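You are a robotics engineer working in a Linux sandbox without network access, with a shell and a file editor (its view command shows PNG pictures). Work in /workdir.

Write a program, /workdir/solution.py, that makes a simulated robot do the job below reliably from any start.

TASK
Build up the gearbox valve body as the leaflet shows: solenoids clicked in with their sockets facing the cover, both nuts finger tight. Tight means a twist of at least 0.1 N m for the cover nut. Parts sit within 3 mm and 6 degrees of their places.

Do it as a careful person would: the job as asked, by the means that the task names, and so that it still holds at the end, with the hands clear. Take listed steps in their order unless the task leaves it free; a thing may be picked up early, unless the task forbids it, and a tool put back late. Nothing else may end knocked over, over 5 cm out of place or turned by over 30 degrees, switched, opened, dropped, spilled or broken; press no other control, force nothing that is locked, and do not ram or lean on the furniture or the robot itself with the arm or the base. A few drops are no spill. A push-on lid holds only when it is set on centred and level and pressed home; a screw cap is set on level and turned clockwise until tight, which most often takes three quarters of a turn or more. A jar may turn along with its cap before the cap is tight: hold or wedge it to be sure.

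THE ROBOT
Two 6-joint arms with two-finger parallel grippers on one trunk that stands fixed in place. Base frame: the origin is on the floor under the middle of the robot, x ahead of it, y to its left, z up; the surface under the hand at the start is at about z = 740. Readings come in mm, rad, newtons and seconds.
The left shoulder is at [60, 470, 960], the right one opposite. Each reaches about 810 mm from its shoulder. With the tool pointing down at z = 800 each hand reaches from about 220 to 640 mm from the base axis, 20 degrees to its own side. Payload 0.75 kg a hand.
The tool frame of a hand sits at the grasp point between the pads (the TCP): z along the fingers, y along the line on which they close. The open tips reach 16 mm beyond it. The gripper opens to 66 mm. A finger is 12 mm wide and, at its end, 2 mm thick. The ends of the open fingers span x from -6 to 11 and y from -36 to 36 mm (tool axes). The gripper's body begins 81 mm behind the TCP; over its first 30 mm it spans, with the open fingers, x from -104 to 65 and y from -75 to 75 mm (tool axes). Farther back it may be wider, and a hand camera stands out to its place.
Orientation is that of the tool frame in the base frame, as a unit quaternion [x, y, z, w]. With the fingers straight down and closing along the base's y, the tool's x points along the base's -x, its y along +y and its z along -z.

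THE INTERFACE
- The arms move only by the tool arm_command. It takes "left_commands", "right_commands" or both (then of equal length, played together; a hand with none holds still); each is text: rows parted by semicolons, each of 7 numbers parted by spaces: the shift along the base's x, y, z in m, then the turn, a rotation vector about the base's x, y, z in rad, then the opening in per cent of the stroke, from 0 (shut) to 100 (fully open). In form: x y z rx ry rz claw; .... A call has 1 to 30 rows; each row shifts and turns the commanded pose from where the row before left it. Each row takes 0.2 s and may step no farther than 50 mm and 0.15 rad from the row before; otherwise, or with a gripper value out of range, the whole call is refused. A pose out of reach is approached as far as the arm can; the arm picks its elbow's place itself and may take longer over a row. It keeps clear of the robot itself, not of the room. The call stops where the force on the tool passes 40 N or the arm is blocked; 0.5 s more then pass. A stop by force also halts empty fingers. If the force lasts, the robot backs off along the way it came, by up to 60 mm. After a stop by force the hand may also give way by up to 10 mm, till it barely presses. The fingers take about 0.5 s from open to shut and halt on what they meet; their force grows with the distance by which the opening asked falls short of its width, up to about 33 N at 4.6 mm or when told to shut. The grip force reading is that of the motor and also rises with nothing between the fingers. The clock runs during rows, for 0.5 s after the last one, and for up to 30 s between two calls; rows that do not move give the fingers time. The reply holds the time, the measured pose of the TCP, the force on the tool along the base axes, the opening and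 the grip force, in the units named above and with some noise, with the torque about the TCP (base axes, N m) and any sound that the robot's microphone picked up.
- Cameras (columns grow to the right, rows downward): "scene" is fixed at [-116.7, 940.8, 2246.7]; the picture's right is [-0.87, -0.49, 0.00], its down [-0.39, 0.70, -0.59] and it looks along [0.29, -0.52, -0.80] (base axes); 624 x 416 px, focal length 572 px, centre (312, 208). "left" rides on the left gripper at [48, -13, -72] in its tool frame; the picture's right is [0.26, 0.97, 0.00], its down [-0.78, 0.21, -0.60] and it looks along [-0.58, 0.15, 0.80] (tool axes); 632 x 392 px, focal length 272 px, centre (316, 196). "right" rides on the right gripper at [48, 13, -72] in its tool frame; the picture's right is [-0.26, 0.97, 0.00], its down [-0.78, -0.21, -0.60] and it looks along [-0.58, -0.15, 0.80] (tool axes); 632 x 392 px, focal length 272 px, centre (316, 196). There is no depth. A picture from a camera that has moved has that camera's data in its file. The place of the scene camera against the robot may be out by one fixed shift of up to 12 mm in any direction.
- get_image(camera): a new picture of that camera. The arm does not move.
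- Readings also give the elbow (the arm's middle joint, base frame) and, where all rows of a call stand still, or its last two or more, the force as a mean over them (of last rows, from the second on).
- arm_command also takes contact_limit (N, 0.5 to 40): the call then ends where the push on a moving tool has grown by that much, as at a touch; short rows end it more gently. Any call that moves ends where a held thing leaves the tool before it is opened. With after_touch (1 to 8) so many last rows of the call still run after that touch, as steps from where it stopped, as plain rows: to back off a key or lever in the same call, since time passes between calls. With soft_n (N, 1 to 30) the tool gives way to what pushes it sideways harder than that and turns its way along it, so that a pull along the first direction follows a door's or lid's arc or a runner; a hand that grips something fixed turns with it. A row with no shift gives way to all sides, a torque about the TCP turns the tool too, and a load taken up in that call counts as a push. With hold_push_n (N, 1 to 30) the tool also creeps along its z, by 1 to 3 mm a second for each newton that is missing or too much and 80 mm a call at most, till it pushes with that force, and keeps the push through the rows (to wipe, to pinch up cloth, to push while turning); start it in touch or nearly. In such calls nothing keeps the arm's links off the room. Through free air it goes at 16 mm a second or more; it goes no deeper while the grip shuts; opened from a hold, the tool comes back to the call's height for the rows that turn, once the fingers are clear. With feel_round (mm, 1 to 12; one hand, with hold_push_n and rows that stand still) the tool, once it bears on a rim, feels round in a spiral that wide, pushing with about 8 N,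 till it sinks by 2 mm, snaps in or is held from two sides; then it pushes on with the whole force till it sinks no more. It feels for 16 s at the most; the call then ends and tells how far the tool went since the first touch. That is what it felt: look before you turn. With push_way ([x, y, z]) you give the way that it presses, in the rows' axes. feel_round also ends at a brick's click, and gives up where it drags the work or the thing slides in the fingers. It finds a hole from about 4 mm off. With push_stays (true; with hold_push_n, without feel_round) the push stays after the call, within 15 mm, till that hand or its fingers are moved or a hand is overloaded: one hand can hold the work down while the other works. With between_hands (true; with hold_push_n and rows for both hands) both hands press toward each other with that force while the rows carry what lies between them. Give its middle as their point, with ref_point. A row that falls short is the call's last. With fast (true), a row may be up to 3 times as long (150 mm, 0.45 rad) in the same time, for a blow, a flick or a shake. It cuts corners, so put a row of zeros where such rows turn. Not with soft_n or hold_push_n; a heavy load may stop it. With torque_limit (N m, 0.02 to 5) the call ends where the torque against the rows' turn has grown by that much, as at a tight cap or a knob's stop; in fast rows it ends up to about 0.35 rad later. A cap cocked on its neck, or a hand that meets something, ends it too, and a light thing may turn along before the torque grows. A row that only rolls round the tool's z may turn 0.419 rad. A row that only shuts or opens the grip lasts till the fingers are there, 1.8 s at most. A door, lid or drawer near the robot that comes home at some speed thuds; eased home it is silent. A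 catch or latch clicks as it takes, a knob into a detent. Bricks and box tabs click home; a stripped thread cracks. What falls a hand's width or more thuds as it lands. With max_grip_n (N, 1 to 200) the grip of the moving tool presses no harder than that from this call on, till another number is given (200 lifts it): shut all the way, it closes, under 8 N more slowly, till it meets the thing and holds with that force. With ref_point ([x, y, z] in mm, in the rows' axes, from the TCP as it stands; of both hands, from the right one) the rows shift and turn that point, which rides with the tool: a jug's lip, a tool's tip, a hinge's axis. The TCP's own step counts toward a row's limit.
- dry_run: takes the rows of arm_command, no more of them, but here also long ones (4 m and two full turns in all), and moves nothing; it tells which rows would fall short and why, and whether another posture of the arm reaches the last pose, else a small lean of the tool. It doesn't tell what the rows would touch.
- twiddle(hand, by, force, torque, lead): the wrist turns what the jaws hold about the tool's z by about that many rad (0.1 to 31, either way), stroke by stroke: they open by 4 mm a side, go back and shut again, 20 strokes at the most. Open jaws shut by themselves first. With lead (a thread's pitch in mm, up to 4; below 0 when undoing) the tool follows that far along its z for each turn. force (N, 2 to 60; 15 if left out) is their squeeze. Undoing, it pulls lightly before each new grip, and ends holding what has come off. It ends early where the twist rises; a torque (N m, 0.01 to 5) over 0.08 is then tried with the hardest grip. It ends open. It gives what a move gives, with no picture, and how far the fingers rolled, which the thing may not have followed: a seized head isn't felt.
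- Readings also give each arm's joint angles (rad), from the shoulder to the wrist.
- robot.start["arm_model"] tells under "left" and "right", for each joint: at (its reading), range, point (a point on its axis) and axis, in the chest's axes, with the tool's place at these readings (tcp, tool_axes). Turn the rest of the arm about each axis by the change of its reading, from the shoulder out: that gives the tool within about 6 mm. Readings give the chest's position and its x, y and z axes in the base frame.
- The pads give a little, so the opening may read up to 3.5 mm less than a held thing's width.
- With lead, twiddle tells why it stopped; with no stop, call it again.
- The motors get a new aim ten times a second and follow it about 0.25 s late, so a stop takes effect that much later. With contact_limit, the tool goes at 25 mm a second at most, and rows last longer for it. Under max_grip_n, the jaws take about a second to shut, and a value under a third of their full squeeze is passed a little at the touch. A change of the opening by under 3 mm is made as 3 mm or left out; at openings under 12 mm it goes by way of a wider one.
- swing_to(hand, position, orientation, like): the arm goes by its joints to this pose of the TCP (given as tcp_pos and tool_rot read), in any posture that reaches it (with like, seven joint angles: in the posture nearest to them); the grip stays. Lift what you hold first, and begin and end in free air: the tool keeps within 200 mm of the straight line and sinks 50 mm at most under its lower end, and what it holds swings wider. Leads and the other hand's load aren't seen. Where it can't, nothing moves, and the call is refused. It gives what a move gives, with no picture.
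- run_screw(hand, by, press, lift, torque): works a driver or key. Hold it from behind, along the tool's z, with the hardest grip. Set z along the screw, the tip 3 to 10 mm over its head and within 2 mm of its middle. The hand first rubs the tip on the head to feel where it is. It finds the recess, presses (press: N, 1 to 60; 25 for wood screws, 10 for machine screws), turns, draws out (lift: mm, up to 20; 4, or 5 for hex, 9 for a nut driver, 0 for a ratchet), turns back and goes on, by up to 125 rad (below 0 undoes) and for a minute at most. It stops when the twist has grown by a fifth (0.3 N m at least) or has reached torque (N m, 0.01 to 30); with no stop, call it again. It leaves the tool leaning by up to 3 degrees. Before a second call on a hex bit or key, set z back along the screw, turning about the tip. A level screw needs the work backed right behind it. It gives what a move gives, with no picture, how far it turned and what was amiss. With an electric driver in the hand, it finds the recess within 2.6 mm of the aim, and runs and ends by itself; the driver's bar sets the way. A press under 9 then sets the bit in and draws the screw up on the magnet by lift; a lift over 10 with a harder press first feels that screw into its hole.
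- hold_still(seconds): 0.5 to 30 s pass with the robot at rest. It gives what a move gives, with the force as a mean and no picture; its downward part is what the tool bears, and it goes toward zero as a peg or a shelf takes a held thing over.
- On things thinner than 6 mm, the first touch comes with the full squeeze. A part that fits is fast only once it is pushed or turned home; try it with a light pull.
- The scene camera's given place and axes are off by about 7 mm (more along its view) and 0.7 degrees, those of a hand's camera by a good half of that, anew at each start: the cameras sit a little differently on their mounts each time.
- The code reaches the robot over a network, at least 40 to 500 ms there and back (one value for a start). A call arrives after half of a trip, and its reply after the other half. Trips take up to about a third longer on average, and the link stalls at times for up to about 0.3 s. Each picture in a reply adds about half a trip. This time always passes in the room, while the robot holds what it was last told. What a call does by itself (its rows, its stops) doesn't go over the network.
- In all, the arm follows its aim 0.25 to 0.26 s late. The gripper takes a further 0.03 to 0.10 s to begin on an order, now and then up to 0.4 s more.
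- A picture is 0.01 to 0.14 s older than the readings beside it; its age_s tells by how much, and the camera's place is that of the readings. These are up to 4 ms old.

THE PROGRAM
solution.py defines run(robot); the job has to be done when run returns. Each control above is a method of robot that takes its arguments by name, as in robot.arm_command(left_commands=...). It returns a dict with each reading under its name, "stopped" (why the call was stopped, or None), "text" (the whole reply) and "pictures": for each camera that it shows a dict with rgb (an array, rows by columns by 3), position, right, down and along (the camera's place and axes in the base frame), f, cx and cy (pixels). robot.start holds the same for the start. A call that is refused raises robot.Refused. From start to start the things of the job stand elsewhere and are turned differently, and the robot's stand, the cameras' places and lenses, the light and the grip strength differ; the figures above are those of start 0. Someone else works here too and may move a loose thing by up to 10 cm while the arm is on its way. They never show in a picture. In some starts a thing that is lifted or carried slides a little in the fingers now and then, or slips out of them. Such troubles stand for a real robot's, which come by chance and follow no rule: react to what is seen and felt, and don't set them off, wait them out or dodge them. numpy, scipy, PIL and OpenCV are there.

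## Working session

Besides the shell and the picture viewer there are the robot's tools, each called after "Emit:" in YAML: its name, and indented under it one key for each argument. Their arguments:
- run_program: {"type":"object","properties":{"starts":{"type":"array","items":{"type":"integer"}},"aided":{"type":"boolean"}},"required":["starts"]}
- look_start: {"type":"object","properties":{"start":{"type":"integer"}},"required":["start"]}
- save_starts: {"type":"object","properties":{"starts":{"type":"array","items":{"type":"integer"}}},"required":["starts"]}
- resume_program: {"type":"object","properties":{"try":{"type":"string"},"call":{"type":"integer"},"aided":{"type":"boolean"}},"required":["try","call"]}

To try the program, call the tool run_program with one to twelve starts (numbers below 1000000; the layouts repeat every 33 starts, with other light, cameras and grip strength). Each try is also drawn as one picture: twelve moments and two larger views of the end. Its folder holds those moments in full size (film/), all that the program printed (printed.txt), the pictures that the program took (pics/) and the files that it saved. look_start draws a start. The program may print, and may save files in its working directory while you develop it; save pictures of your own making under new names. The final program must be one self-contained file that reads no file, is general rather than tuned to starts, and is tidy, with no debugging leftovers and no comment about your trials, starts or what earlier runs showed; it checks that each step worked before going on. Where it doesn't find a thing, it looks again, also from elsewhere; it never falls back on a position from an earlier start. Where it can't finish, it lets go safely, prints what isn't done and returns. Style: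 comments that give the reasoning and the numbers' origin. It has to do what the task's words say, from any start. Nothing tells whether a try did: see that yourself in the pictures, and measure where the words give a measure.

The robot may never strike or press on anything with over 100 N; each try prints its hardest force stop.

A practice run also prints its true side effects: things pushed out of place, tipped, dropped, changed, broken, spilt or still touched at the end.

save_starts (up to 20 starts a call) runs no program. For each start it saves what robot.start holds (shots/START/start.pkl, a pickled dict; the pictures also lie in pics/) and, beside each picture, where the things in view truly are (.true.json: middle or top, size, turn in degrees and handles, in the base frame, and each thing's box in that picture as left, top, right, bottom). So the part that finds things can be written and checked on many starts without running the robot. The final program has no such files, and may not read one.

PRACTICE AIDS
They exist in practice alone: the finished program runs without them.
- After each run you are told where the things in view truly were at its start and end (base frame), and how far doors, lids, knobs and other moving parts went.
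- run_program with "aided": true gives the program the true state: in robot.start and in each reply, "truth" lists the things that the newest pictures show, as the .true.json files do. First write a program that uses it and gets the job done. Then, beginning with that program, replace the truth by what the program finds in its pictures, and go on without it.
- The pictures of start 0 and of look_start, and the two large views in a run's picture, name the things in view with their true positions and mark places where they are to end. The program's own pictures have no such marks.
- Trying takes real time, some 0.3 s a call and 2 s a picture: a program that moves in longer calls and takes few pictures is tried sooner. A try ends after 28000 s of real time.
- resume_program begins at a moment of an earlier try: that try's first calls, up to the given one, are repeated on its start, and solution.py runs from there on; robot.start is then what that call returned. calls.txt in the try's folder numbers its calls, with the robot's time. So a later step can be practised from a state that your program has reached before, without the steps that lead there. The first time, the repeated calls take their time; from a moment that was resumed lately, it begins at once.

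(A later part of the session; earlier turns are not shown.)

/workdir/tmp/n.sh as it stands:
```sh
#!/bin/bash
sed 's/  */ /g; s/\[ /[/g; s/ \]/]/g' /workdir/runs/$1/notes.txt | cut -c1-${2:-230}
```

Emit:
run_program:
  starts: [43,44,45,46,47,48,49,50,51,52,53,54]

```text
start 43: the program ran to its end; ended at 1562 s after 851 calls; force stops 0; side effects: none; picture: runs/033_start43/film.png
truly, at the start (base frame, mm): accumulator piston middle [558.0, -140.0, 752.0], turned -55.0 degrees; coil spring middle [420.0, -241.0, 762.0], turned -96.0 degrees; accumulator piston middle [615.0, -86.0, 752.0], turned -64.0 degrees; coil spring middle [414.0, -291.0, 762.0], turned -96.0 degrees; accumulator piston middle [676.0, -293.0, 752.0], turned -78.0 degrees; coil spring middle [425.0, -192.0, 762.0], turned -96.0 degrees; oil screen middle [377.0, -171.0, 766.0], turned -96.0 degrees; oil screen middle [373.0, -211.0, 766.0], turned -96.0 degrees; feed pipe middle [365.0, -278.0, 772.0], turned -96.0 degrees; accumulator cover middle [593.0, 395.0, 755.0], turned -122.0 degrees; shift solenoid middle [435.0, 441.0, 781.0], turned -83.0 degrees; shift solenoid middle [441.0, 391.0, 781.0], turned -83.0 degrees; shift solenoid middle [447.0, 342.0, 781.0], turned -83.0 degrees; shift solenoid middle [371.0, 433.0, 781.0], turned -83.0 degrees; shift solenoid middle [378.0, 383.0, 781.0], turned -83.0 degrees; shift solenoid middle [384.0, 334.0, 781.0], turned -83.0 degrees
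truly, at the end (base frame, mm): oil screen middle [493.0, 0.0, 788.0], turned -146.0 degrees; oil screen middle [493.0, -35.0, 788.0], turned -34.0 degrees; feed pipe middle [443.0, -18.0, 794.0], turned -90.0 degrees; accumulator cover middle [458.0, 115.0, 807.0], turned 90.0 degrees; shift solenoid middle [537.0, 17.0, 803.0], turned -90.0 degrees; shift solenoid middle [537.0, 185.0, 803.0], turned -91.0 degrees; shift solenoid middle [537.0, 59.0, 803.0], turned -90.0 degrees; shift solenoid middle [537.0, -25.0, 803.0], turned -90.0 degrees; shift solenoid middle [537.0, 143.0, 803.0], turned -90.0 degrees; shift solenoid middle [537.0, 101.0, 803.0], turned -90.0 degrees; cover nut middle [458.0, 37.0, 826.0], turned -22.0 degrees; solenoid holder middle [413.0, 388.0, 755.0], turned -83.0 degrees; spring holder middle [391.0, -242.0, 749.0], turned -96.0 degrees
The valve body is built up.

start 44: the program ran to its end; ended at 1748 s after 887 calls; force stops 1, the hardest at 40 N; side effects: none; picture: runs/033_start44/film.png
truly, at the start (base frame, mm): accumulator piston middle [579.0, -110.0, 752.0], turned -101.0 degrees; coil spring middle [474.0, -209.0, 762.0], turned -112.0 degrees; accumulator piston middle [558.0, -179.0, 752.0], turned -101.0 degrees; coil spring middle [456.0, -255.0, 762.0], turned -112.0 degrees; accumulator piston middle [579.0, -241.0, 752.0], turned -107.0 degrees; coil spring middle [493.0, -162.0, 762.0], turned -112.0 degrees; oil screen middle [452.0, -130.0, 766.0], turned -112.0 degrees; oil screen middle [437.0, -167.0, 766.0], turned -112.0 degrees; feed pipe middle [412.0, -229.0, 772.0], turned -112.0 degrees; accumulator cover middle [701.0, 269.0, 755.0], turned -93.0 degrees; shift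 solenoid middle [482.0, 463.0, 781.0], turned -57.0 degrees; shift solenoid middle [509.0, 421.0, 781.0], turned -57.0 degrees; shift solenoid middle [536.0, 378.0, 781.0], turned -57.0 degrees; shift solenoid middle [428.0, 428.0, 781.0], turned -57.0 degrees; shift solenoid middle [455.0, 386.0, 781.0], turned -57.0 degrees; shift solenoid middle [482.0, 344.0, 781.0], turned -57.0 degrees
truly, at the end (base frame, mm): oil screen middle [493.0, 0.0, 788.0], turned -67.0 degrees; oil screen middle [493.0, -35.0, 788.0], turned -65.0 degrees; feed pipe middle [443.0, -18.0, 794.0], turned -90.0 degrees; accumulator cover middle [458.0, 115.0, 807.0], turned -90.0 degrees; shift solenoid middle [537.0, 185.0, 803.0], turned -90.0 degrees; shift solenoid middle [537.0, 17.0, 803.0], turned -90.0 degrees; shift solenoid middle [537.0, 59.0, 803.0], turned -90.0 degrees; shift solenoid middle [537.0, -25.0, 803.0], turned -92.0 degrees; shift solenoid middle [537.0, 143.0, 803.0], turned -90.0 degrees; shift solenoid middle [537.0, 101.0, 803.0], turned -90.0 degrees; cover nut middle [458.0, 37.0, 826.0], turned -10.0 degrees; cover nut middle [458.0, 193.0, 826.0], turned 52.0 degrees; solenoid holder middle [483.0, 406.0, 755.0], turned -58.0 degrees; spring holder middle [449.0, -201.0, 749.0], turned -112.0 degrees
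The valve body is built up.

start 45: the program ran to its end; ended at 1374 s after 806 calls; force stops 0; side effects: none; picture: runs/033_start45/film.png
truly, at the start (base frame, mm): accumulator piston middle [653.0, -161.0, 752.0], turned -114.0 degrees; coil spring middle [493.0, -330.0, 762.0], turned -96.0 degrees; accumulator piston middle [558.0, -269.0, 752.0], turned -71.0 degrees; coil spring middle [487.0, -380.0, 762.0], turned -96.0 degrees; accumulator piston middle [653.0, -398.0, 752.0], turned -113.0 degrees; coil spring middle [498.0, -280.0, 762.0], turned -96.0 degrees; oil screen middle [450.0, -260.0, 766.0], turned -96.0 degrees; oil screen middle [446.0, -300.0, 766.0], turned -96.0 degrees; feed pipe middle [439.0, -366.0, 772.0], turned -96.0 degrees; accumulator cover middle [673.0, 136.0, 755.0], turned -89.0 degrees; shift solenoid middle [464.0, 295.0, 781.0], turned -79.0 degrees; shift solenoid middle [473.0, 246.0, 781.0], turned -79.0 degrees; shift solenoid middle [483.0, 197.0, 781.0], turned -79.0 degrees; shift solenoid middle [401.0, 282.0, 781.0], turned -79.0 degrees; shift solenoid middle [410.0, 233.0, 781.0], turned -79.0 degrees; shift solenoid middle [420.0, 184.0, 781.0], turned -79.0 degrees
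truly, at the end (base frame, mm): feed pipe middle [443.0, -118.0, 794.0], turned -90.0 degrees; accumulator cover middle [458.0, 15.0, 807.0], turned -90.0 degrees; shift solenoid middle [537.0, -83.0, 803.0], turned -90.0 degrees; shift solenoid middle [537.0, 85.0, 803.0], turned -90.0 degrees; shift solenoid middle [537.0, -125.0, 803.0], turned -89.0 degrees; shift solenoid middle [537.0, 43.0, 803.0], turned -90.0 degrees; shift solenoid middle [537.0, 1.0, 803.0], turned -89.0 degrees; cover nut middle [458.0, 93.0, 826.0], turned -80.0 degrees; solenoid holder middle [444.0, 242.0, 755.0], turned -79.0 degrees; spring holder middle [467.0, -327.0, 749.0], turned -96.0 degrees
The valve body is built up.

start 46: the program ran to its end; ended at 1260 s after 784 calls; force stops 0; side effects: none; picture: runs/033_start46/film.png
truly, at the start (base frame, mm): accumulator piston middle [565.0, -151.0, 752.0], turned -107.0 degrees; coil spring middle [386.0, -175.0, 762.0], turned -56.0 degrees; accumulator piston middle [695.0, -146.0, 752.0], turned -129.0 degrees; coil spring middle [415.0, -217.0, 762.0], turned -56.0 degrees; accumulator piston middle [611.0, -314.0, 752.0], turned -96.0 degrees; coil spring middle [358.0, -134.0, 762.0], turned -56.0 degrees; oil screen middle [308.0, -150.0, 766.0], turned -56.0 degrees; oil screen middle [331.0, -183.0, 766.0], turned -56.0 degrees; feed pipe middle [369.0, -238.0, 772.0], turned -56.0 degrees; accumulator cover middle [677.0, 269.0, 755.0], turned -68.0 degrees; shift solenoid middle [455.0, 459.0, 781.0], turned -57.0 degrees; shift solenoid middle [482.0, 417.0, 781.0], turned -57.0 degrees; shift solenoid middle [509.0, 376.0, 781.0], turned -57.0 degrees; shift solenoid middle [401.0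, 424.0, 781.0], turned -57.0 degrees; shift solenoid middle [429.0, 382.0, 781.0], turned -57.0 degrees; shift solenoid middle [456.0, 340.0, 781.0], turned -57.0 degrees
truly, at the end (base frame, mm): oil screen middle [493.0, -35.0, 788.0], turned -10.0 degrees; oil screen middle [493.0, 1.0, 788.0], turned 3.0 degrees; feed pipe middle [443.0, -17.0, 794.0], turned -90.0 degrees; accumulator cover middle [458.0, 115.0, 807.0], turned -90.0 degrees; shift solenoid middle [537.0, 185.0, 803.0], turned -90.0 degrees; shift solenoid middle [537.0, 17.0, 803.0], turned -90.0 degrees; shift solenoid middle [537.0, 59.0, 803.0], turned -90.0 degrees; shift solenoid middle [537.0, -25.0, 803.0], turned -90.0 degrees; shift solenoid middle [537.0, 143.0, 803.0], turned -90.0 degrees; shift solenoid middle [537.0, 101.0, 803.0], turned -90.0 degrees; cover nut middle [458.0, 37.0, 826.0], turned -82.0 degrees; cover nut middle [458.0, 193.0, 826.0], turned -68.0 degrees; solenoid holder middle [456.0, 403.0, 755.0], turned -56.0 degrees; spring holder middle [364.0, -192.0, 749.0], turned -56.0 degrees
The valve body is built up.

start 47: the program ran to its end; ended at 1796 s after 939 calls; force stops 1, the hardest at 40 N; side effects: none; picture: runs/033_start47/film.png
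truly, at the start (base frame, mm): accumulator piston middle [572.0, -104.0, 752.0], turned -123.0 degrees; coil spring middle [453.0, -242.0, 762.0], turned -118.0 degrees; accumulator piston middle [564.0, -202.0, 752.0], turned -112.0 degrees; coil spring middle [430.0, -286.0, 762.0], turned -118.0 degrees; accumulator piston middle [615.0, -299.0, 752.0], turned -74.0 degrees; coil spring middle [476.0, -198.0, 762.0], turned -118.0 degrees; oil screen middle [439.0, -161.0, 766.0], turned -118.0 degrees; oil screen middle [420.0, -197.0, 766.0], turned -118.0 degrees; feed pipe middle [389.0, -256.0, 772.0], turned -118.0 degrees; accumulator cover middle [597.0, 334.0, 755.0], turned -84.0 degrees; shift solenoid middle [404.0, 321.0, 781.0], turned -108.0 degrees; shift solenoid middle [389.0, 274.0, 781.0], turned -108.0 degrees; shift solenoid middle [359.0, 389.0, 781.0], turned -108.0 degrees; shift solenoid middle [344.0, 341.0, 781.0], turned -108.0 degrees; shift solenoid middle [328.0, 294.0, 781.0], turned -108.0 degrees; cover nut middle [635.0, -147.0, 746.0], turned -78.0 degrees
truly, at the end (base frame, mm): oil screen middle [493.0, 0.0, 788.0], turned -72.0 degrees; oil screen middle [493.0, -35.0, 788.0], turned -57.0 degrees; feed pipe middle [443.0, -18.0, 794.0], turned -91.0 degrees; accumulator cover middle [458.0, 115.0, 807.0], turned -90.0 degrees; shift solenoid middle [537.0, 17.0, 803.0], turned -90.0 degrees; shift solenoid middle [537.0, 185.0, 803.0], turned -90.0 degrees; shift solenoid middle [537.0, 59.0, 803.0], turned -90.0 degrees; shift solenoid middle [537.0, -25.0, 803.0], turned -89.0 degrees; shift solenoid middle [537.0, 143.0, 803.0], turned -90.0 degrees; shift solenoid middle [537.0, 101.0, 803.0], turned -90.0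 degrees; cover nut middle [458.0, 37.0, 826.0], turned -24.0 degrees; solenoid holder middle [378.0, 330.0, 755.0], turned -109.0 degrees; spring holder middle [428.0, -232.0, 749.0], turned -117.0 degrees
The valve body is built up.

start 48: the program ran to its end; ended at 1442 s after 908 calls; force stops 0; side effects: none; picture: runs/033_start48/film.png
truly, at the start (base frame, mm): accumulator piston middle [481.0, -129.0, 752.0], turned -123.0 degrees; coil spring middle [360.0, -199.0, 762.0], turned -90.0 degrees; accumulator piston middle [514.0, -260.0, 752.0], turned -105.0 degrees; coil spring middle [360.0, -249.0, 762.0], turned -90.0 degrees; accumulator piston middle [639.0, -302.0, 752.0], turned -97.0 degrees; coil spring middle [360.0, -149.0, 762.0], turned -90.0 degrees; oil screen middle [310.0, -134.0, 766.0], turned -90.0 degrees; oil screen middle [310.0, -174.0, 766.0], turned -90.0 degrees; feed pipe middle [310.0, -241.0, 772.0], turned -90.0 degrees; accumulator cover middle [676.0, 371.0, 755.0], turned -103.0 degrees; shift solenoid middle [467.0, 409.0, 781.0], turned -84.0 degrees; shift solenoid middle [473.0, 359.0, 781.0], turned -84.0 degrees; shift solenoid middle [478.0, 310.0, 781.0], turned -84.0 degrees; shift solenoid middle [404.0, 402.0, 781.0], turned -84.0 degrees; shift solenoid middle [409.0, 352.0, 781.0], turned -84.0 degrees; shift solenoid middle [415.0, 303.0, 781.0], turned -84.0 degrees
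truly, at the end (base frame, mm): oil screen middle [493.0, 0.0, 788.0], turned -44.0 degrees; oil screen middle [493.0, -35.0, 788.0], turned -30.0 degrees; feed pipe middle [443.0, -18.0, 794.0], turned -90.0 degrees; accumulator cover middle [458.0, 115.0, 807.0], turned -90.0 degrees; shift solenoid middle [537.0, 17.0, 803.0], turned -90.0 degrees; shift solenoid middle [537.0, 185.0, 803.0], turned -90.0 degrees; shift solenoid middle [537.0, 59.0, 803.0], turned -90.0 degrees; shift solenoid middle [537.0, -25.0, 803.0], turned -91.0 degrees; shift solenoid middle [537.0, 143.0, 803.0], turned -90.0 degrees; shift solenoid middle [537.0, 101.0, 803.0], turned -90.0 degrees; cover nut middle [458.0, 37.0, 826.0], turned -83.0 degrees; cover nut middle [458.0, 193.0, 826.0], turned -84.0 degrees; solenoid holder middle [444.0, 357.0, 755.0], turned -84.0 degrees; spring holder middle [334.0, -200.0, 749.0], turned -90.0 degrees
The valve body is built up.

start 49: the program ran to its end; ended at 1528 s after 990 calls; force stops 0; side effects: none; picture: runs/033_start49/film.png
truly, at the start (base frame, mm): accumulator piston middle [528.0, -164.0, 752.0], turned -107.0 degrees; coil spring middle [380.0, -211.0, 762.0], turned -70.0 degrees; accumulator piston middle [473.0, -254.0, 752.0], turned -105.0 degrees; coil spring middle [398.0, -258.0, 762.0], turned -70.0 degrees; accumulator piston middle [553.0, -233.0, 752.0], turned -71.0 degrees; coil spring middle [363.0, -164.0, 762.0], turned -70.0 degrees; oil screen middle [311.0, -168.0, 766.0], turned -70.0 degrees; oil screen middle [325.0, -205.0, 766.0], turned -70.0 degrees; feed pipe middle [348.0, -268.0, 772.0], turned -70.0 degrees; accumulator cover middle [633.0, 260.0,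 755.0], turned -97.0 degrees; shift solenoid middle [385.0, 392.0, 781.0], turned -90.0 degrees; shift solenoid middle [385.0, 342.0, 781.0], turned -90.0 degrees; shift solenoid middle [385.0, 292.0, 781.0], turned -90.0 degrees; shift solenoid middle [321.0, 392.0, 781.0], turned -90.0 degrees; shift solenoid middle [321.0, 342.0, 781.0], turned -90.0 degrees; shift solenoid middle [321.0, 292.0, 781.0], turned -90.0 degrees
truly, at the end (base frame, mm): oil screen middle [493.0, 0.0, 788.0], turned -123.0 degrees; oil screen middle [493.0, -35.0, 788.0], turned -127.0 degrees; feed pipe middle [443.0, -18.0, 794.0], turned -90.0 degrees; accumulator cover middle [458.0, 115.0, 807.0], turned -90.0 degrees; shift solenoid middle [537.0, 185.0, 803.0], turned -90.0 degrees; shift solenoid middle [537.0, 17.0, 803.0], turned -90.0 degrees; shift solenoid middle [537.0, 59.0, 803.0], turned -90.0 degrees; shift solenoid middle [537.0, -25.0, 803.0], turned -90.0 degrees; shift solenoid middle [537.0, 143.0, 803.0], turned -90.0 degrees; shift solenoid middle [537.0, 101.0, 803.0], turned -90.0 degrees; cover nut middle [458.0, 193.0, 826.0], turned -67.0 degrees; cover nut middle [458.0, 37.0, 826.0], turned -24.0 degrees; solenoid holder middle [357.0, 342.0, 755.0], turned -90.0 degrees; spring holder middle [356.0, -221.0, 749.0], turned -69.0 degrees
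The valve body is built up.

start 50: the program ran to its end; ended at 1744 s after 1080 calls; force stops 0; side effects: none; picture: runs/033_start50/film.png
truly, at the start (base frame, mm): accumulator piston middle [458.0, -164.0, 752.0], turned -113.0 degrees; coil spring middle [362.0, -216.0, 762.0], turned -92.0 degrees; accumulator piston middle [582.0, -220.0, 752.0], turned -113.0 degrees; coil spring middle [360.0, -266.0, 762.0], turned -92.0 degrees; accumulator piston middle [524.0, -279.0, 752.0], turned -122.0 degrees; coil spring middle [365.0, -166.0, 762.0], turned -92.0 degrees; oil screen middle [315.0, -149.0, 766.0], turned -92.0 degrees; oil screen middle [314.0, -189.0, 766.0], turned -92.0 degrees; feed pipe middle [311.0, -256.0, 772.0], turned -92.0 degrees; accumulator cover middle [593.0, 325.0, 755.0], turned -113.0 degrees; shift solenoid middle [453.0, 447.0, 781.0], turned -85.0 degrees; shift solenoid middle [457.0, 397.0, 781.0], turned -85.0 degrees; shift solenoid middle [461.0, 347.0, 781.0], turned -85.0 degrees; shift solenoid middle [390.0, 442.0, 781.0], turned -85.0 degrees; shift solenoid middle [393.0, 392.0, 781.0], turned -85.0 degrees; shift solenoid middle [397.0, 342.0, 781.0], turned -85.0 degrees
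truly, at the end (base frame, mm): oil screen middle [493.0, 0.0, 788.0], turned -168.0 degrees; oil screen middle [493.0, -35.0, 788.0], turned -21.0 degrees; feed pipe middle [443.0, -18.0, 794.0], turned -90.0 degrees; accumulator cover middle [458.0, 115.0, 807.0], turned 90.0 degrees; shift solenoid middle [537.0, 185.0, 803.0], turned -90.0 degrees; shift solenoid middle [537.0, 17.0, 803.0], turned -89.0 degrees; shift solenoid middle [537.0, 59.0, 803.0], turned -90.0 degrees; shift solenoid middle [537.0, -25.0, 803.0], turned -90.0 degrees; shift solenoid middle [537.0, 143.0, 803.0], turned -90.0 degrees; shift solenoid middle [537.0, 101.0, 803.0], turned -90.0 degrees; cover nut middle [458.0, 37.0, 826.0], turned 39.0 degrees; cover nut middle [458.0, 193.0, 826.0], turned -24.0 degrees; solenoid holder middle [429.0, 395.0, 755.0], turned -85.0 degrees; spring holder middle [334.0, -219.0, 749.0], turned -92.0 degrees
The valve body is built up.

start 51: the program ran to its end; ended at 1499 s after 811 calls; force stops 0; side effects: none; picture: runs/033_start51/film.png
truly, at the start (base frame, mm): accumulator piston middle [488.0, -132.0, 752.0], turned -74.0 degrees; coil spring middle [375.0, -194.0, 762.0], turned -70.0 degrees; accumulator piston middle [481.0, -250.0, 752.0], turned -102.0 degrees; coil spring middle [392.0, -241.0, 762.0], turned -70.0 degrees; accumulator piston middle [461.0, -311.0, 752.0], turned -108.0 degrees; coil spring middle [358.0, -147.0, 762.0], turned -70.0 degrees; oil screen middle [306.0, -149.0, 766.0], turned -70.0 degrees; oil screen middle [320.0, -187.0, 766.0], turned -70.0 degrees; feed pipe middle [342.0, -250.0, 772.0], turned -70.0 degrees; accumulator cover middle [527.0, 346.0, 755.0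], turned -79.0 degrees; shift solenoid middle [358.0, 437.0, 781.0], turned -53.0 degrees; shift solenoid middle [388.0, 397.0, 781.0], turned -53.0 degrees; shift solenoid middle [418.0, 357.0, 781.0], turned -53.0 degrees; shift solenoid middle [307.0, 399.0, 781.0], turned -53.0 degrees; shift solenoid middle [337.0, 359.0, 781.0], turned -53.0 degrees; shift solenoid middle [366.0, 319.0, 781.0], turned -53.0 degrees
truly, at the end (base frame, mm): oil screen middle [493.0, 0.0, 788.0], turned -147.0 degrees; oil screen middle [493.0, -35.0, 788.0], turned -146.0 degrees; feed pipe middle [443.0, -18.0, 794.0], turned -90.0 degrees; accumulator cover middle [458.0, 115.0, 807.0], turned -90.0 degrees; shift solenoid middle [537.0, 185.0, 803.0], turned -90.0 degrees; shift solenoid middle [537.0, 17.0, 803.0], turned -90.0 degrees; shift solenoid middle [537.0, 59.0, 803.0], turned -90.0 degrees; shift solenoid middle [537.0, -25.0, 803.0], turned -90.0 degrees; shift solenoid middle [537.0, 143.0, 803.0], turned -90.0 degrees; shift solenoid middle [537.0, 101.0, 803.0], turned -90.0 degrees; cover nut middle [458.0, 37.0, 826.0], turned -38.0 degrees; cover nut middle [458.0, 193.0, 826.0], turned -83.0 degrees; solenoid holder middle [363.0, 382.0, 755.0], turned -53.0 degrees; spring holder middle [351.0, -203.0, 749.0], turned -70.0 degrees
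The valve body is built up.

start 52: the program ran to its end; ended at 1302 s after 866 calls; force stops 0; side effects: none; picture: runs/033_start52/film.png
truly, at the start (base frame, mm): accumulator piston middle [602.0, -217.0, 752.0], turned -113.0 degrees; coil spring middle [468.0, -286.0, 762.0], turned -72.0 degrees; accumulator piston middle [586.0, -296.0, 752.0], turned -121.0 degrees; coil spring middle [484.0, -334.0, 762.0], turned -72.0 degrees; accumulator piston middle [562.0, -371.0, 752.0], turned -112.0 degrees; coil spring middle [453.0, -239.0, 762.0], turned -72.0 degrees; oil screen middle [400.0, -240.0, 766.0], turned -72.0 degrees; oil screen middle [413.0, -278.0, 766.0], turned -72.0 degrees; feed pipe middle [434.0, -342.0, 772.0], turned -72.0 degrees; accumulator cover middle [613.0, 314.0, 755.0], turned -57.0 degrees; shift solenoid middle [429.0, 286.0, 781.0], turned -98.0 degrees; shift solenoid middle [422.0, 236.0, 781.0], turned -98.0 degrees; shift solenoid middle [415.0, 187.0, 781.0], turned -98.0 degrees; shift solenoid middle [366.0, 295.0, 781.0], turned -98.0 degrees; shift solenoid middle [358.0, 245.0, 781.0], turned -98.0 degrees; shift solenoid middle [351.0, 196.0, 781.0], turned -98.0 degrees
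truly, at the end (base frame, mm): oil screen middle [493.0, -135.0, 788.0], turned -88.0 degrees; accumulator cover middle [458.0, 15.0, 807.0], turned -90.0 degrees; shift solenoid middle [537.0, -83.0, 803.0], turned -89.0 degrees; shift solenoid middle [537.0, 85.0, 803.0], turned -90.0 degrees; shift solenoid middle [537.0, -41.0, 803.0], turned -92.0 degrees; shift solenoid middle [537.0, -125.0, 803.0], turned -90.0 degrees; shift solenoid middle [537.0, 43.0, 803.0], turned -90.0 degrees; shift solenoid middle [537.0, 1.0, 803.0], turned -90.0 degrees; cover nut middle [458.0, 93.0, 826.0], turned -82.0 degrees; solenoid holder middle [393.0, 241.0, 755.0], turned -98.0 degrees; spring holder middle [442.0, -296.0, 749.0], turned -71.0 degrees
The valve body is built up.

start 53: the program ran to its end; ended at 1498 s after 910 calls; force stops 0; side effects: none; picture: runs/033_start53/film.png
truly, at the start (base frame, mm): accumulator piston middle [580.0, -220.0, 752.0], turned -58.0 degrees; coil spring middle [459.0, -334.0, 762.0], turned -62.0 degrees; accumulator piston middle [554.0, -294.0, 752.0], turned -115.0 degrees; coil spring middle [482.0, -378.0, 762.0], turned -62.0 degrees; accumulator piston middle [569.0, -358.0, 752.0], turned -97.0 degrees; coil spring middle [435.0, -290.0, 762.0], turned -62.0 degrees; oil screen middle [384.0, -300.0, 766.0], turned -62.0 degrees; oil screen middle [403.0, -335.0, 766.0], turned -62.0 degrees; feed pipe middle [434.0, -394.0, 772.0], turned -62.0 degrees; accumulator cover middle [639.0, 278.0, 755.0], turned -128.0 degrees; shift solenoid middle [481.0, 300.0, 781.0], turned -92.0 degrees; shift solenoid middle [480.0, 250.0, 781.0], turned -92.0 degrees; shift solenoid middle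 [478.0, 200.0, 781.0], turned -92.0 degrees; shift solenoid middle [417.0, 302.0, 781.0], turned -92.0 degrees; shift solenoid middle [416.0, 252.0, 781.0], turned -92.0 degrees; shift solenoid middle [414.0, 202.0, 781.0], turned -92.0 degrees
truly, at the end (base frame, mm): oil screen middle [493.0, -135.0, 788.0], turned -93.0 degrees; feed pipe middle [443.0, -118.0, 794.0], turned 89.0 degrees; accumulator cover middle [457.0, 15.0, 807.0], turned 90.0 degrees; shift solenoid middle [537.0, 85.0, 803.0], turned -90.0 degrees; shift solenoid middle [537.0, -41.0, 803.0], turned -90.0 degrees; shift solenoid middle [537.0, 43.0, 803.0], turned -90.0 degrees; shift solenoid middle [537.0, 1.0, 803.0], turned -90.0 degrees; cover nut middle [458.0, 93.0, 826.0], turned -76.0 degrees; cover nut middle [458.0, -63.0, 826.0], turned -51.0 degrees; solenoid holder middle [451.0, 252.0, 755.0], turned -92.0 degrees; spring holder middle [435.0, -347.0, 749.0], turned -60.0 degrees
The valve body is built up.

start 54: the program ran to its end; ended at 1512 s after 874 calls; force stops 0; side effects: none; picture: runs/033_start54/film.png
truly, at the start (base frame, mm): accumulator piston middle [628.0, -88.0, 752.0], turned -117.0 degrees; coil spring middle [462.0, -217.0, 762.0], turned -59.0 degrees; accumulator piston middle [579.0, -232.0, 752.0], turned -94.0 degrees; coil spring middle [488.0, -259.0, 762.0], turned -59.0 degrees; accumulator piston middle [560.0, -308.0, 752.0], turned -77.0 degrees; coil spring middle [436.0, -174.0, 762.0], turned -59.0 degrees; oil screen middle [386.0, -187.0, 766.0], turned -59.0 degrees; oil screen middle [407.0, -221.0, 766.0], turned -59.0 degrees; feed pipe middle [441.0, -278.0, 772.0], turned -59.0 degrees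; accumulator cover middle [614.0, 324.0, 755.0], turned -76.0 degrees; shift solenoid middle [447.0, 407.0, 781.0], turned -83.0 degrees; shift solenoid middle [453.0, 357.0, 781.0], turned -83.0 degrees; shift solenoid middle [459.0, 308.0, 781.0], turned -83.0 degrees; shift solenoid middle [383.0, 399.0, 781.0], turned -83.0 degrees; shift solenoid middle [389.0, 349.0, 781.0], turned -83.0 degrees; shift solenoid middle [396.0, 300.0, 781.0], turned -83.0 degrees
truly, at the end (base frame, mm): oil screen middle [493.0, 0.0, 788.0], turned 1.0 degrees; oil screen middle [493.0, -35.0, 788.0], turned 1.0 degrees; feed pipe middle [443.0, -18.0, 794.0], turned 90.0 degrees; accumulator cover middle [458.0, 116.0, 807.0], turned -90.0 degrees; shift solenoid middle [537.0, 17.0, 803.0], turned -90.0 degrees; shift solenoid middle [537.0, 185.0, 803.0], turned -90.0 degrees; shift solenoid middle [537.0, 59.0, 803.0], turned -90.0 degrees; shift solenoid middle [537.0, -25.0, 803.0], turned -90.0 degrees; shift solenoid middle [537.0, 143.0, 803.0], turned -90.0 degrees; shift solenoid middle [537.0, 101.0, 803.0], turned -90.0 degrees; cover nut middle [458.0, 37.0, 826.0], turned -84.0 degrees; cover nut middle [458.0, 193.0, 826.0], turned -11.0 degrees; solenoid holder middle [424.0, 354.0, 755.0], turned -83.0 degrees; spring holder middle [440.0, -229.0, 749.0], turned -59.0 degrees
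The valve body is built up.
```

```bash
cd /workdir; cp -r src tmp/src_033; for s in 43 44 45 46 47 48 49 50 51 52 53 54; do d=runs/033_start$s; echo "== $s snaps $(grep -c snap $d/notes.txt) tamps $(grep -c '  tamp' $d/notes.txt) $(grep cpu $d/notes.txt)"; grep -h 'ASTRAY\|tight?' $d/notes.txt | cut -c1-120; grep -h '  #' $d/notes.txt | grep -v 'snap\|torque' | sed 's/#[0-9]* t=[0-9.]*//' | cut -c1-160 | sort | uniq -c | sort -rn | head -6; done
```

```text
== 43 snaps 6 tamps 3 cpu 45.58
    tight? -1.3 [0.04, 0.02, 0.22] 12.9 12.2
    tight? -1.34 [-0.01, 0.02, 0.21] 13.1 12.2
== 44 snaps 6 tamps 4 cpu 71.71
ASTRAY it slipped out of the fingers
ASTRAY it is no longer where it was
    tight? -1.25 [-0.02, -0.16, 0.23] 12.6 12.2
ASTRAY it has shifted too far in the fingers
ASTRAY it slipped out of the fingers
    tight? -2.12 [0.3, 0.09, 0.29] 12.9 12.2
      1    arm_command stopped in row 9 (left hand): the held thing left the tool; the commanded pose is now the measured one ['heard: thud', 'stopped in row 9 (left ha
      1    arm_command stopped in row 3 (left hand): the force on the tool passed its limit at 40 N (the readings are from after the stop); the commanded pose is now th
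      1    arm_command stopped in row 16 (left hand): the held thing left the tool; the commanded pose is now the measured one ['stopped in row 16 (left hand): the held
== 45 snaps 6 tamps 5 cpu 44.27
ASTRAY it is no longer where it was
    tight? -1.39 [0.03, -0.05, 0.21] 12.9 12.2
    tight? 1.44 [-0.17, 0.22, 0.23] 12.9 12.2
== 46 snaps 6 tamps 3 cpu 51.56
ASTRAY it slipped out of the fingers
    tight? -1.19 [0.06, 0.04, 0.32] 12.4 12.0
    tight? -1.22 [-0.04, 0.04, 0.23] 12.4 12.0
      1    arm_command stopped in row 9 (right hand): the held thing left the tool; the commanded pose is now the measured one ['heard: thud', 'stopped in row 9 (right 
== 47 snaps 6 tamps 3 cpu 55.84
ASTRAY it is no longer where it was
    tight? -1.35 [-0.11, -0.11, 0.25] 13.0 12.2
    tight? -1.47 [0.17, 0.19, 0.17] 12.8 12.2
ASTRAY it has not come down tight
    tight? 1.42 [0.09, 0.05, 0.13] 11.4 13.8
    tight? 1.61 [0.03, -0.05, 0.05] 8.6 14.7
    tight? 1.39 [0.0, -0.1, 0.11] 11.2 13.8
    tight? 1.66 [0.01, 0.17, 0.21] 13.0 13.8
ASTRAY it has not come down tight
    tight? 1.66 [0.18, 0.27, 0.23] 13.6 13.8
      2    arm_command stopped in row 4 (left hand): the held thing left the tool; the commanded pose is now the measured one ['stopped in row 4 (left hand): the held t
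      1    arm_command stopped in row 3 (left hand): the held thing left the tool; the commanded pose is now the measured one ['stopped in row 3 (left hand): the held t
      1    arm_command stopped in row 3 (left hand): the force on the tool passed its limit at 40 N (the readings are from after the stop); the commanded pose is now th
      1    arm_command stopped in row 11 (left hand): the held thing left the tool; the commanded pose is now the measured one ['stopped in row 11 (left hand): the held
      1    arm_command stopped in row 1 (left hand): the held thing left the tool; the commanded pose is now the measured one ['stopped in row 1 (left hand): the held t
== 48 snaps 6 tamps 3 cpu 50.29
    tight? -1.41 [0.01, -0.03, 0.32] 12.5 12.2
ASTRAY it slipped out of the fingers
    tight? -1.2 [0.2, 0.27, 0.28] 12.5 12.2
      1    arm_command stopped in row 5 (left hand): the held thing left the tool; the commanded pose is now the measured one ['stopped in row 5 (left hand): the held t
== 49 snaps 6 tamps 3 cpu 60.57
ASTRAY it is no longer where it was
    tight? -1.3 [0.11, 0.12, 0.24] 12.8 12.1
    tight? -1.33 [0.0, 0.16, 0.36] 13.0 12.4
== 50 snaps 6 tamps 3 cpu 59.14
ASTRAY it is no longer where it was
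    tight? -1.5 [0.07, 0.23, 0.29] 12.6 12.0
    tight? -1.21 [0.05, 0.07, 0.28] 12.6 12.0
== 51 snaps 6 tamps 3 cpu 48.52
    tight? -1.41 [0.07, 0.24, 0.2] 12.6 12.1
    tight? -1.45 [0.12, 0.07, 0.18] 13.0 12.3
== 52 snaps 6 tamps 3 cpu 33.69
ASTRAY it slipped out of the fingers
    tight? -1.4 [0.01, 0.09, 0.28] 12.6 12.0
    tight? 1.36 [0.08, -0.05, 0.28] 12.6 12.0
      1    arm_command stopped in row 1 (left hand): the held thing left the tool; the commanded pose is now the measured one ['stopped in row 1 (left hand): the held t
== 53 snaps 6 tamps 3 cpu 39.1
ASTRAY it has shifted too far in the fingers
    tight? -1.25 [0.1, 0.19, 0.22] 13.1 12.4
    tight? 1.4 [-0.02, 0.12, 0.19] 13.0 12.2
== 54 snaps 6 tamps 3 cpu 46.51
    tight? -1.25 [0.05, 0.05, 0.27] 12.5 12.2
    tight? -1.26 [0.08, 0.15, 0.24] 12.8 12.2
```

View /workdir/runs/033_start53/film.png

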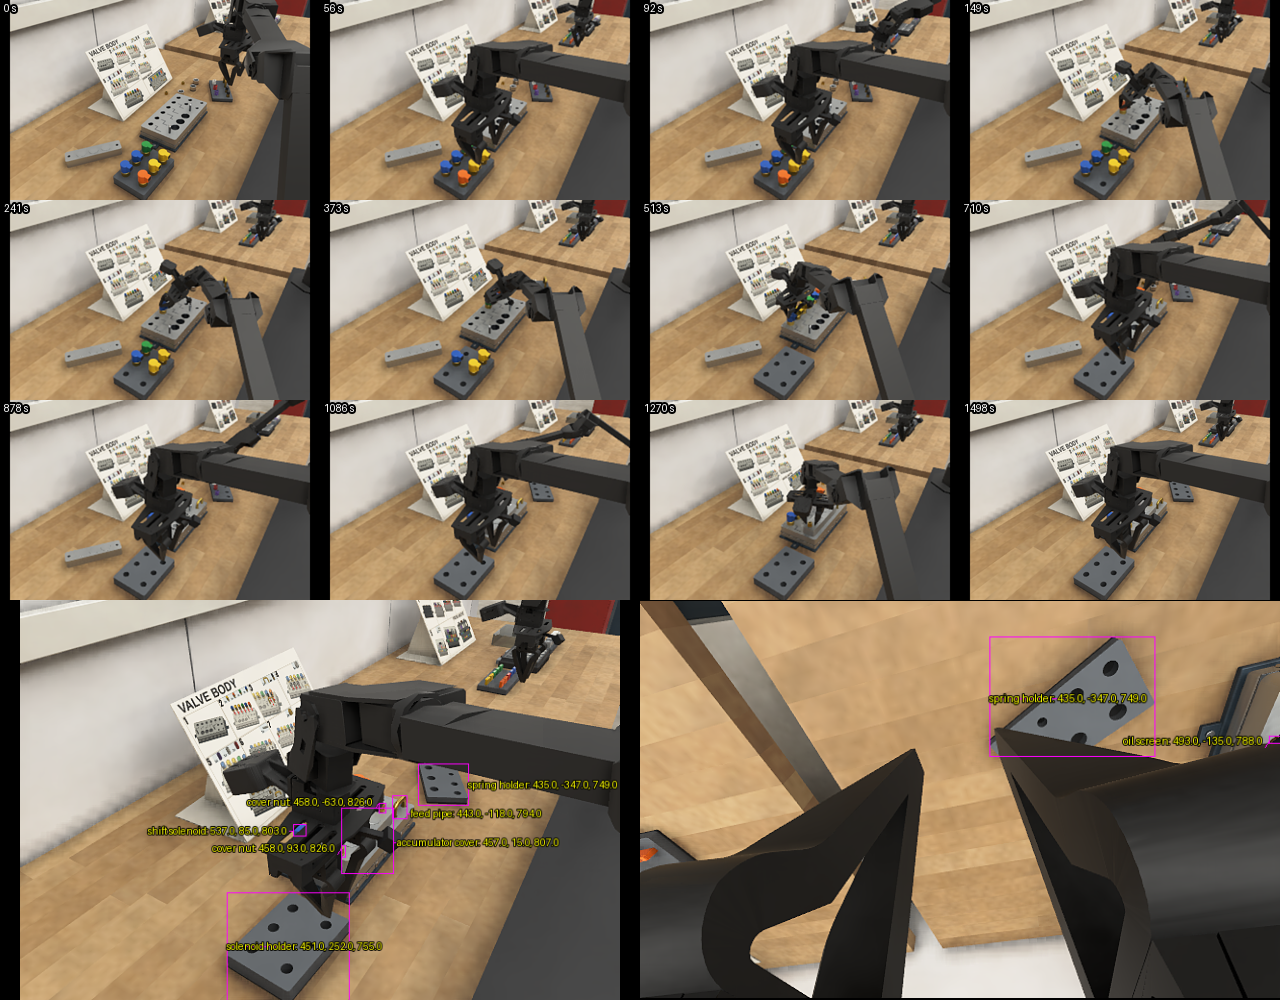

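```bash
cd /workdir; tmp/n.sh 033_start47 200 | awk '/^nut/{c++} c>=2' | head -190
```

```text
nut brass left [-34.2 113.1] [0. 0. 0. 0.] 0.01 -120.0 -30.0 call 688 
 pick 691 49 0.96 0.96 [2.76 3.5 0.78 0.02 0.02 -0.47]
 at [-0.41 0.26 -0. 0.01 0.09 0.]
 width 12.2 [-0.62 0.16 -0.1 0.01 0.09 0.]
 body 38 0.66 [0.04 0.18 0.02 0. -0. 0.06]
 hold 699 42 0.88 [0.51 -0.1 0.23 0. -0.03 0.02] 39 0.81 [0.03 0.07 1.1 -0.01 -2.23 0.04]
 over 0 [-0.59 0.4 -2.03 -0.1 0.03 0.03] 509.24
 on [-0.57 0.25 0.46] 0.01 [-3.1 2.2 9.] [0.07, 0.22, 0.04] 12.2
 forth [2.03 -0.3 -0.45] -2.61 [6.6 -5.2 -1.5] [0.02, 0.14, 0.08] 12.2
 pull [0.44 -0.84 1.86] -2.61 [7.6 -5.7 -15.6] [-0.11, -0.15, -0.04] 12.2
 open [-0.35 0.31 -0.12] 2.61 [0.6 -0.8 1.9] [0.03, 0.1, 0.03] 28.2
 shut [0.03 0.62 -0.25] 2.62 [-0.3 -0.7 0.3] [-0.06, 0.05, 0.0] 12.2
 open [-0.13 0.83 1.03] 2.62 [0.4 -1. 2.3] [0.05, 0.1, 0.02] 28.2
 shut [-0.06 0.93 0.6] 2.62 [-1.2 0.9 3.3] [0.0, 0.13, 0.03] 12.2
 open [-0. 0.96 0.62] 2.61 [0.8 0.1 0.6] [0.05, 0.11, 0.02] 28.2
 shut [-0.1 1.07 0.32] 2.61 [1.8 -0.4 3.6] [0.05, 0.13, 0.01] 12.2
 open [-0.43 1.14 -0.97] 2.61 [-0.6 0.8 1.4] [-0.04, 0.06, 0.02] 28.2
 shut [-0.05 1.26 -1.17] 2.61 [1.4 -1.4 7.7] [0.04, 0.19, 0.01] 12.2
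 open [-0.36 1.27 0.14] 2.61 [0.3 -0.1 2.] [0.09, 0.09, 0.03] 28.2
 shut [1.02 -0.89 0.05] 2.61 [-3.8 2.5 -0.2] [0.06, -0.09, -0.02] 12.2
 open [-0.07 -0.13 -0.13] 2.62 [0.5 -0.5 2.] [0.07, 0.15, 0.0] 28.2
 shut [0.41 0.08 -0.26] 2.62 [0.1 -0.5 1.9] [0.01, 0.1, 0.04] 12.2
 open [0.68 0.91 -0.33] 2.62 [1.3 -1. 1.7] [0.04, 0.1, 0.01] 28.2
 shut [0.07 0.8 -0.93] 2.62 [-0.9 0.1 3.9] [0.0, 0.08, 0.04] 12.2
 #748 t=1419.6 arm_command stopped in row 24 (left hand): the torque grew by the amount asked; the commanded pose is now the measured one ['stopped in row 24 (left hand): the torque grew by the amount
 tight? -1.35 [-0.11, -0.11, 0.25] 13.0 12.2
 body 85 0.94 [-0.46 -0.1 0.69 -0. -0.04 -0.23]
 misfit 753 50 1.0 [1.] [-0.07 0.17 0.47 0.08 -0.05 20.85] 1.1
nut brass right stop [-165. 40.] [0. 35. 0. 0.] 13.74 0.0 105.0 call 753 
 pick 758 42 1.0 1.0 [-0.16 -1.2 -1.92 -0.01 0.02 -1.29]
 at [-0.58 -0.17 -0.74 -0.02 0.15 -0.01]
 width 12.2 [-1.49 0.03 -1.94 -0.09 0.25 0.11]
 hold 769 44 0.98 [0.21 0.09 0.51 -0.01 0.14 0.13] 43 0.96 [-0.24 -0.05 1.25 -0.01 0.79 0.35]
 set down [0.79 1.24 0.64 0.29 -0.03 -0.09]
nut brass left [-34.2 -42.9] [0. 0. 0. 0.] 4.86 180.0 -45.0 call 774 
 pick 777 48 0.96 0.96 [1.29 2.35 0.69 0.01 -0.01 -0.73]
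 at [-0.2 0.09 -0.02 -0.08 -0.15 0.12]
 width 12.2 [-0.68 0.56 -0.3 0.15 -0.03 0.11]
 body 70 0.9 [-2.96 2.2 -0.4 -0.03 -0.03 0.09]
 hold 784 38 0.79 [0.95 -0.05 0.43 0. -0.28 0.08] 42 0.88 [0.73 0.03 0.88 -0.01 -3.02 0.16]
 over 0 [-0.13 -0.37 1.2 0.19 -0.04 -0.17] 594.89
 on [-0.52 0.05 -0.15] -0.04 [0.6 0.1 14.5] [0.1, 0.16, 0.01] 12.2
 forth [-1.34 -0.06 -1.69] -2.61 [5. -6.7 0.5] [0.29, 0.14, 0.03] 12.3
 pull [-2.37 0.7 4.89] -2.62 [-3.7 3.8 -15.6] [-0.02, -0.09, -0.02] 12.2
 open [-0.61 1.87 -8.77] 2.62 [3.8 -4.9 0.4] [0.09, 0.09, 0.05] 28.2
 shut [-1.55 1.42 -1.24] 2.62 [-7.7 7.1 1.3] [-0.09, -0.05, -0.03] 12.2
 open [-0.29 2.02 -3.12] 2.62 [-6.5 8. 0.] [-0.09, -0.06, -0.01] 28.2
 shut [-1.25 1.09 -0.8] 2.62 [-4.3 5.2 2.2] [-0.11, 0.05, -0.03] 12.2
 open [-1.98 0.73 -2.] 2.62 [-4.3 3.2 1.2] [0.01, 0.07, 0.04] 28.2
 shut [-0.3 -1.92 -0.87] 2.62 [1.6 -2.7 3.6] [0.17, 0.22, 0.05] 12.2
 open [1.27 0.77 1.37] 2.62 [1.2 -1.5 2.1] [0.09, 0.13, 0.03] 28.2
 shut [-0.76 0.32 -3.52] 2.62 [-1.7 2.8 6.5] [-0.04, -0.04, -0.02] 15.7
 open [-0.45 -0.72 0.21] 2.62 [-0.6 0.5 0.6] [0.11, 0.06, 0.01] 28.2
 shut [-0.95 -1.03 -0.31] 2.62 [-2.6 4.2 1.4] [-0.07, -0.01, -0.05] 12.2
 open [0.56 0.07 1.29] 2.61 [0.8 -0.5 1.2] [0.12, 0.07, -0.01] 28.2
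 shut [-0.85 -1.07 0.65] 2.61 [2. -3.8 10.3] [-0.01, 0.24, 0.0] 12.2
 open [0.63 0.23 0.68] 2.61 [1.4 -0.7 2.1] [0.11, 0.1, 0.03] 28.2
 shut [-0.99 -0.52 0.42] 2.61 [1.1 -1.4 5.1] [0.08, 0.12, 0.03] 12.2
 #842 t=1636.0 arm_command stopped in row 25 (left hand): the torque grew by the amount asked; the commanded pose is now the measured one ['stopped in row 25 (left hand): the torque grew by the amount
 tight? -1.47 [0.17, 0.19, 0.17] 12.8 12.2
 body 110 0.98 [-7.03 5.34 0.4 -0.31 -0.13 0.1]
 misfit 847 14 0.33 [0.24] [-0.47 0.32 -6.85 -0.04 -0.01 1.36] 1.7
ASTRAY it has not come down tight
 body 118 0.97 [-3.38 2.72 0.12 -0.01 0.01 0.19]
 misfit 850 42 1.0 [0.9 1. 0.98] [-0.7 1.03 -5.67 -0.99 -1.95 -51.39] 1.45
nut brass left [-34.2 -42.9] [0. 0. 0. 0.] 4.86 180.0 -45.0 call 850 resume 
 open [0.06 0.16 2.5] 2.61 [0.6 -1.4 10.] [-0.03, 0.28, -0.02] 27.8
 shut [-0.3 -1.85 2.42] 2.62 [0.4 -0.6 13.4] [0.09, 0.26, 0.01] 15.0
 #860 t=1664.5 arm_command stopped in row 4 (left hand): the held thing left the tool; the commanded pose is now the measured one ['stopped in row 4 (left hand): the held thing left the tool; the comm
 open [-0.38 0.32 -3.74] 2.62 [3. -3. 10.] [0.03, 0.3, -0.04] 28.2
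 shut [0.25 -3.66 1.86] 2.62 [9.5 -12.6 0.4] [-0.14, 0.13, -0.02] 12.2
 #873 t=1681.8 arm_command stopped in row 1 (left hand): the held thing left the tool; the commanded pose is now the measured one ['stopped in row 1 (left hand): the held thing left the tool; the comm
 open [0.24 -0.16 -1.43] 2.62 [0.6 -0.7 2.3] [0.12, 0.1, 0.02] 28.0
 shut [-0.65 -0.49 -1.59] 2.62 [-3. 3.3 3.4] [0.01, 0.14, 0.02] 13.8
 #880 t=1692.8 arm_command stopped in row 7 (left hand): the torque grew by the amount asked; the commanded pose is now the measured one ['stopped in row 7 (left hand): the torque grew by the amount a
 tight? 1.42 [0.09, 0.05, 0.13] 11.4 13.8
 #882 t=1696.5 arm_command stopped in row 4 (left hand): the held thing left the tool; the commanded pose is now the measured one ['stopped in row 4 (left hand): the held thing left the tool; the comm
 open [0.79 0.25 -1.49] 2.62 [1.5 -1.9 0.8] [0.08, 0.08, 0.0] 28.0
 shut [-0.69 -0.89 -2.19] 2.62 [0.3 1.1 9.3] [-0.19, 0.24, 0.07] 14.7
 #889 t=1707.9 arm_command stopped in row 6 (left hand): the torque grew by the amount asked; the commanded pose is now the measured one ['stopped in row 6 (left hand): the torque grew by the amount a
 tight? 1.61 [0.03, -0.05, 0.05] 8.6 14.7
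 #891 t=1712.0 arm_command stopped in row 3 (left hand): the held thing left the tool; the commanded pose is now the measured one ['stopped in row 3 (left hand): the held thing left the tool; the comm
 open [-0.05 0.42 -1.15] 2.62 [0.2 -0.1 1.5] [0.11, 0.08, 0.03] 28.0
 shut [-0.75 0.2 -1.84] 2.62 [-6.2 7.1 2.2] [-0.1, -0.02, 0.05] 13.8
 #898 t=1723.8 arm_command stopped in row 7 (left hand): the torque grew by the amount asked; the commanded pose is now the measured one ['stopped in row 7 (left hand): the torque grew by the amount a
 tight? 1.39 [0.0, -0.1, 0.11] 11.2 13.8
 #900 t=1727.0 arm_command stopped in row 3 (left hand): the force on the tool passed its limit at 40 N (the readings are from after the stop); the commanded pose is now the measured one ['stopped in 
 open [0.8 -0.66 -0.45] 2.62 [0.4 -1.5 2.1] [0.05, 0.1, 0.02] 28.0
 shut [-0.14 -1.18 -2.03] 2.63 [0.7 -0.7 7.6] [-0.06, 0.19, 0.13] 13.4
 #907 t=1740.1 arm_command stopped in row 11 (left hand): the held thing left the tool; the commanded pose is now the measured one ['stopped in row 11 (left hand): the held thing left the tool; the co
 open [0.78 -1.46 -0.89] 2.62 [0.3 -0.2 2.2] [0.14, 0.02, 0.0] 28.0
 shut [-0.95 0.79 -0.9] 2.62 [7.9 -8.5 0.1] [0.08, 0.18, 0.04] 13.8
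 #915 t=1752.6 arm_command stopped in row 7 (left hand): the torque grew by the amount asked; the commanded pose is now the measured one ['stopped in row 7 (left hand): the torque grew by the amount a
 tight? 1.66 [0.01, 0.17, 0.21] 13.0 13.8
 body 113 0.99 [-7.52 5.35 1.25 -0.26 -0.16 0.4]
 misfit 920 16 0.38 [0.33] [-0.75 0.34 -10.2 -0.01 -0. -0.69] 1.82
ASTRAY it has not come down tight
 body 112 0.97 [-3.43 2.37 -0.07 -0.02 -0.07 0.19]
 misfit 923 48 0.94 [0.93 0.93 0.94] [-2.7 2.07 1.46 -0.3 0.17 7.86] 1.56
nut brass left [-34.2 -42.9] [0. 0. 0. 0.] 4.86 180.0 -45.0 call 923 resume 
 open [0.13 -0.1 -2.63] 2.62 [3. -2.5 1.6] [0.09, 0.07, 0.02] 28.0
 shut [0.51 2.31 -2.65] 2.62 [0.5 0.8 1.4] [-0.08, 0.13, 0.01] 13.8
 #932 t=1780.6 arm_command stopped in row 7 (left hand): the torque grew by the amount asked; the commanded pose is now the measured one ['stopped in row 7 (left hand): the torque grew by the amount a
 tight? 1.66 [0.18, 0.27, 0.23] 13.6 13.8
 body 119 0.98 [-4.76 3.31 0.27 -0.17 0.05 0.4]
 misfit 937 31 0.74 [0.74] [-0.86 0.78 -8.41 -0.03 -0.09 6.18] 1.63
cpu 55.84
```

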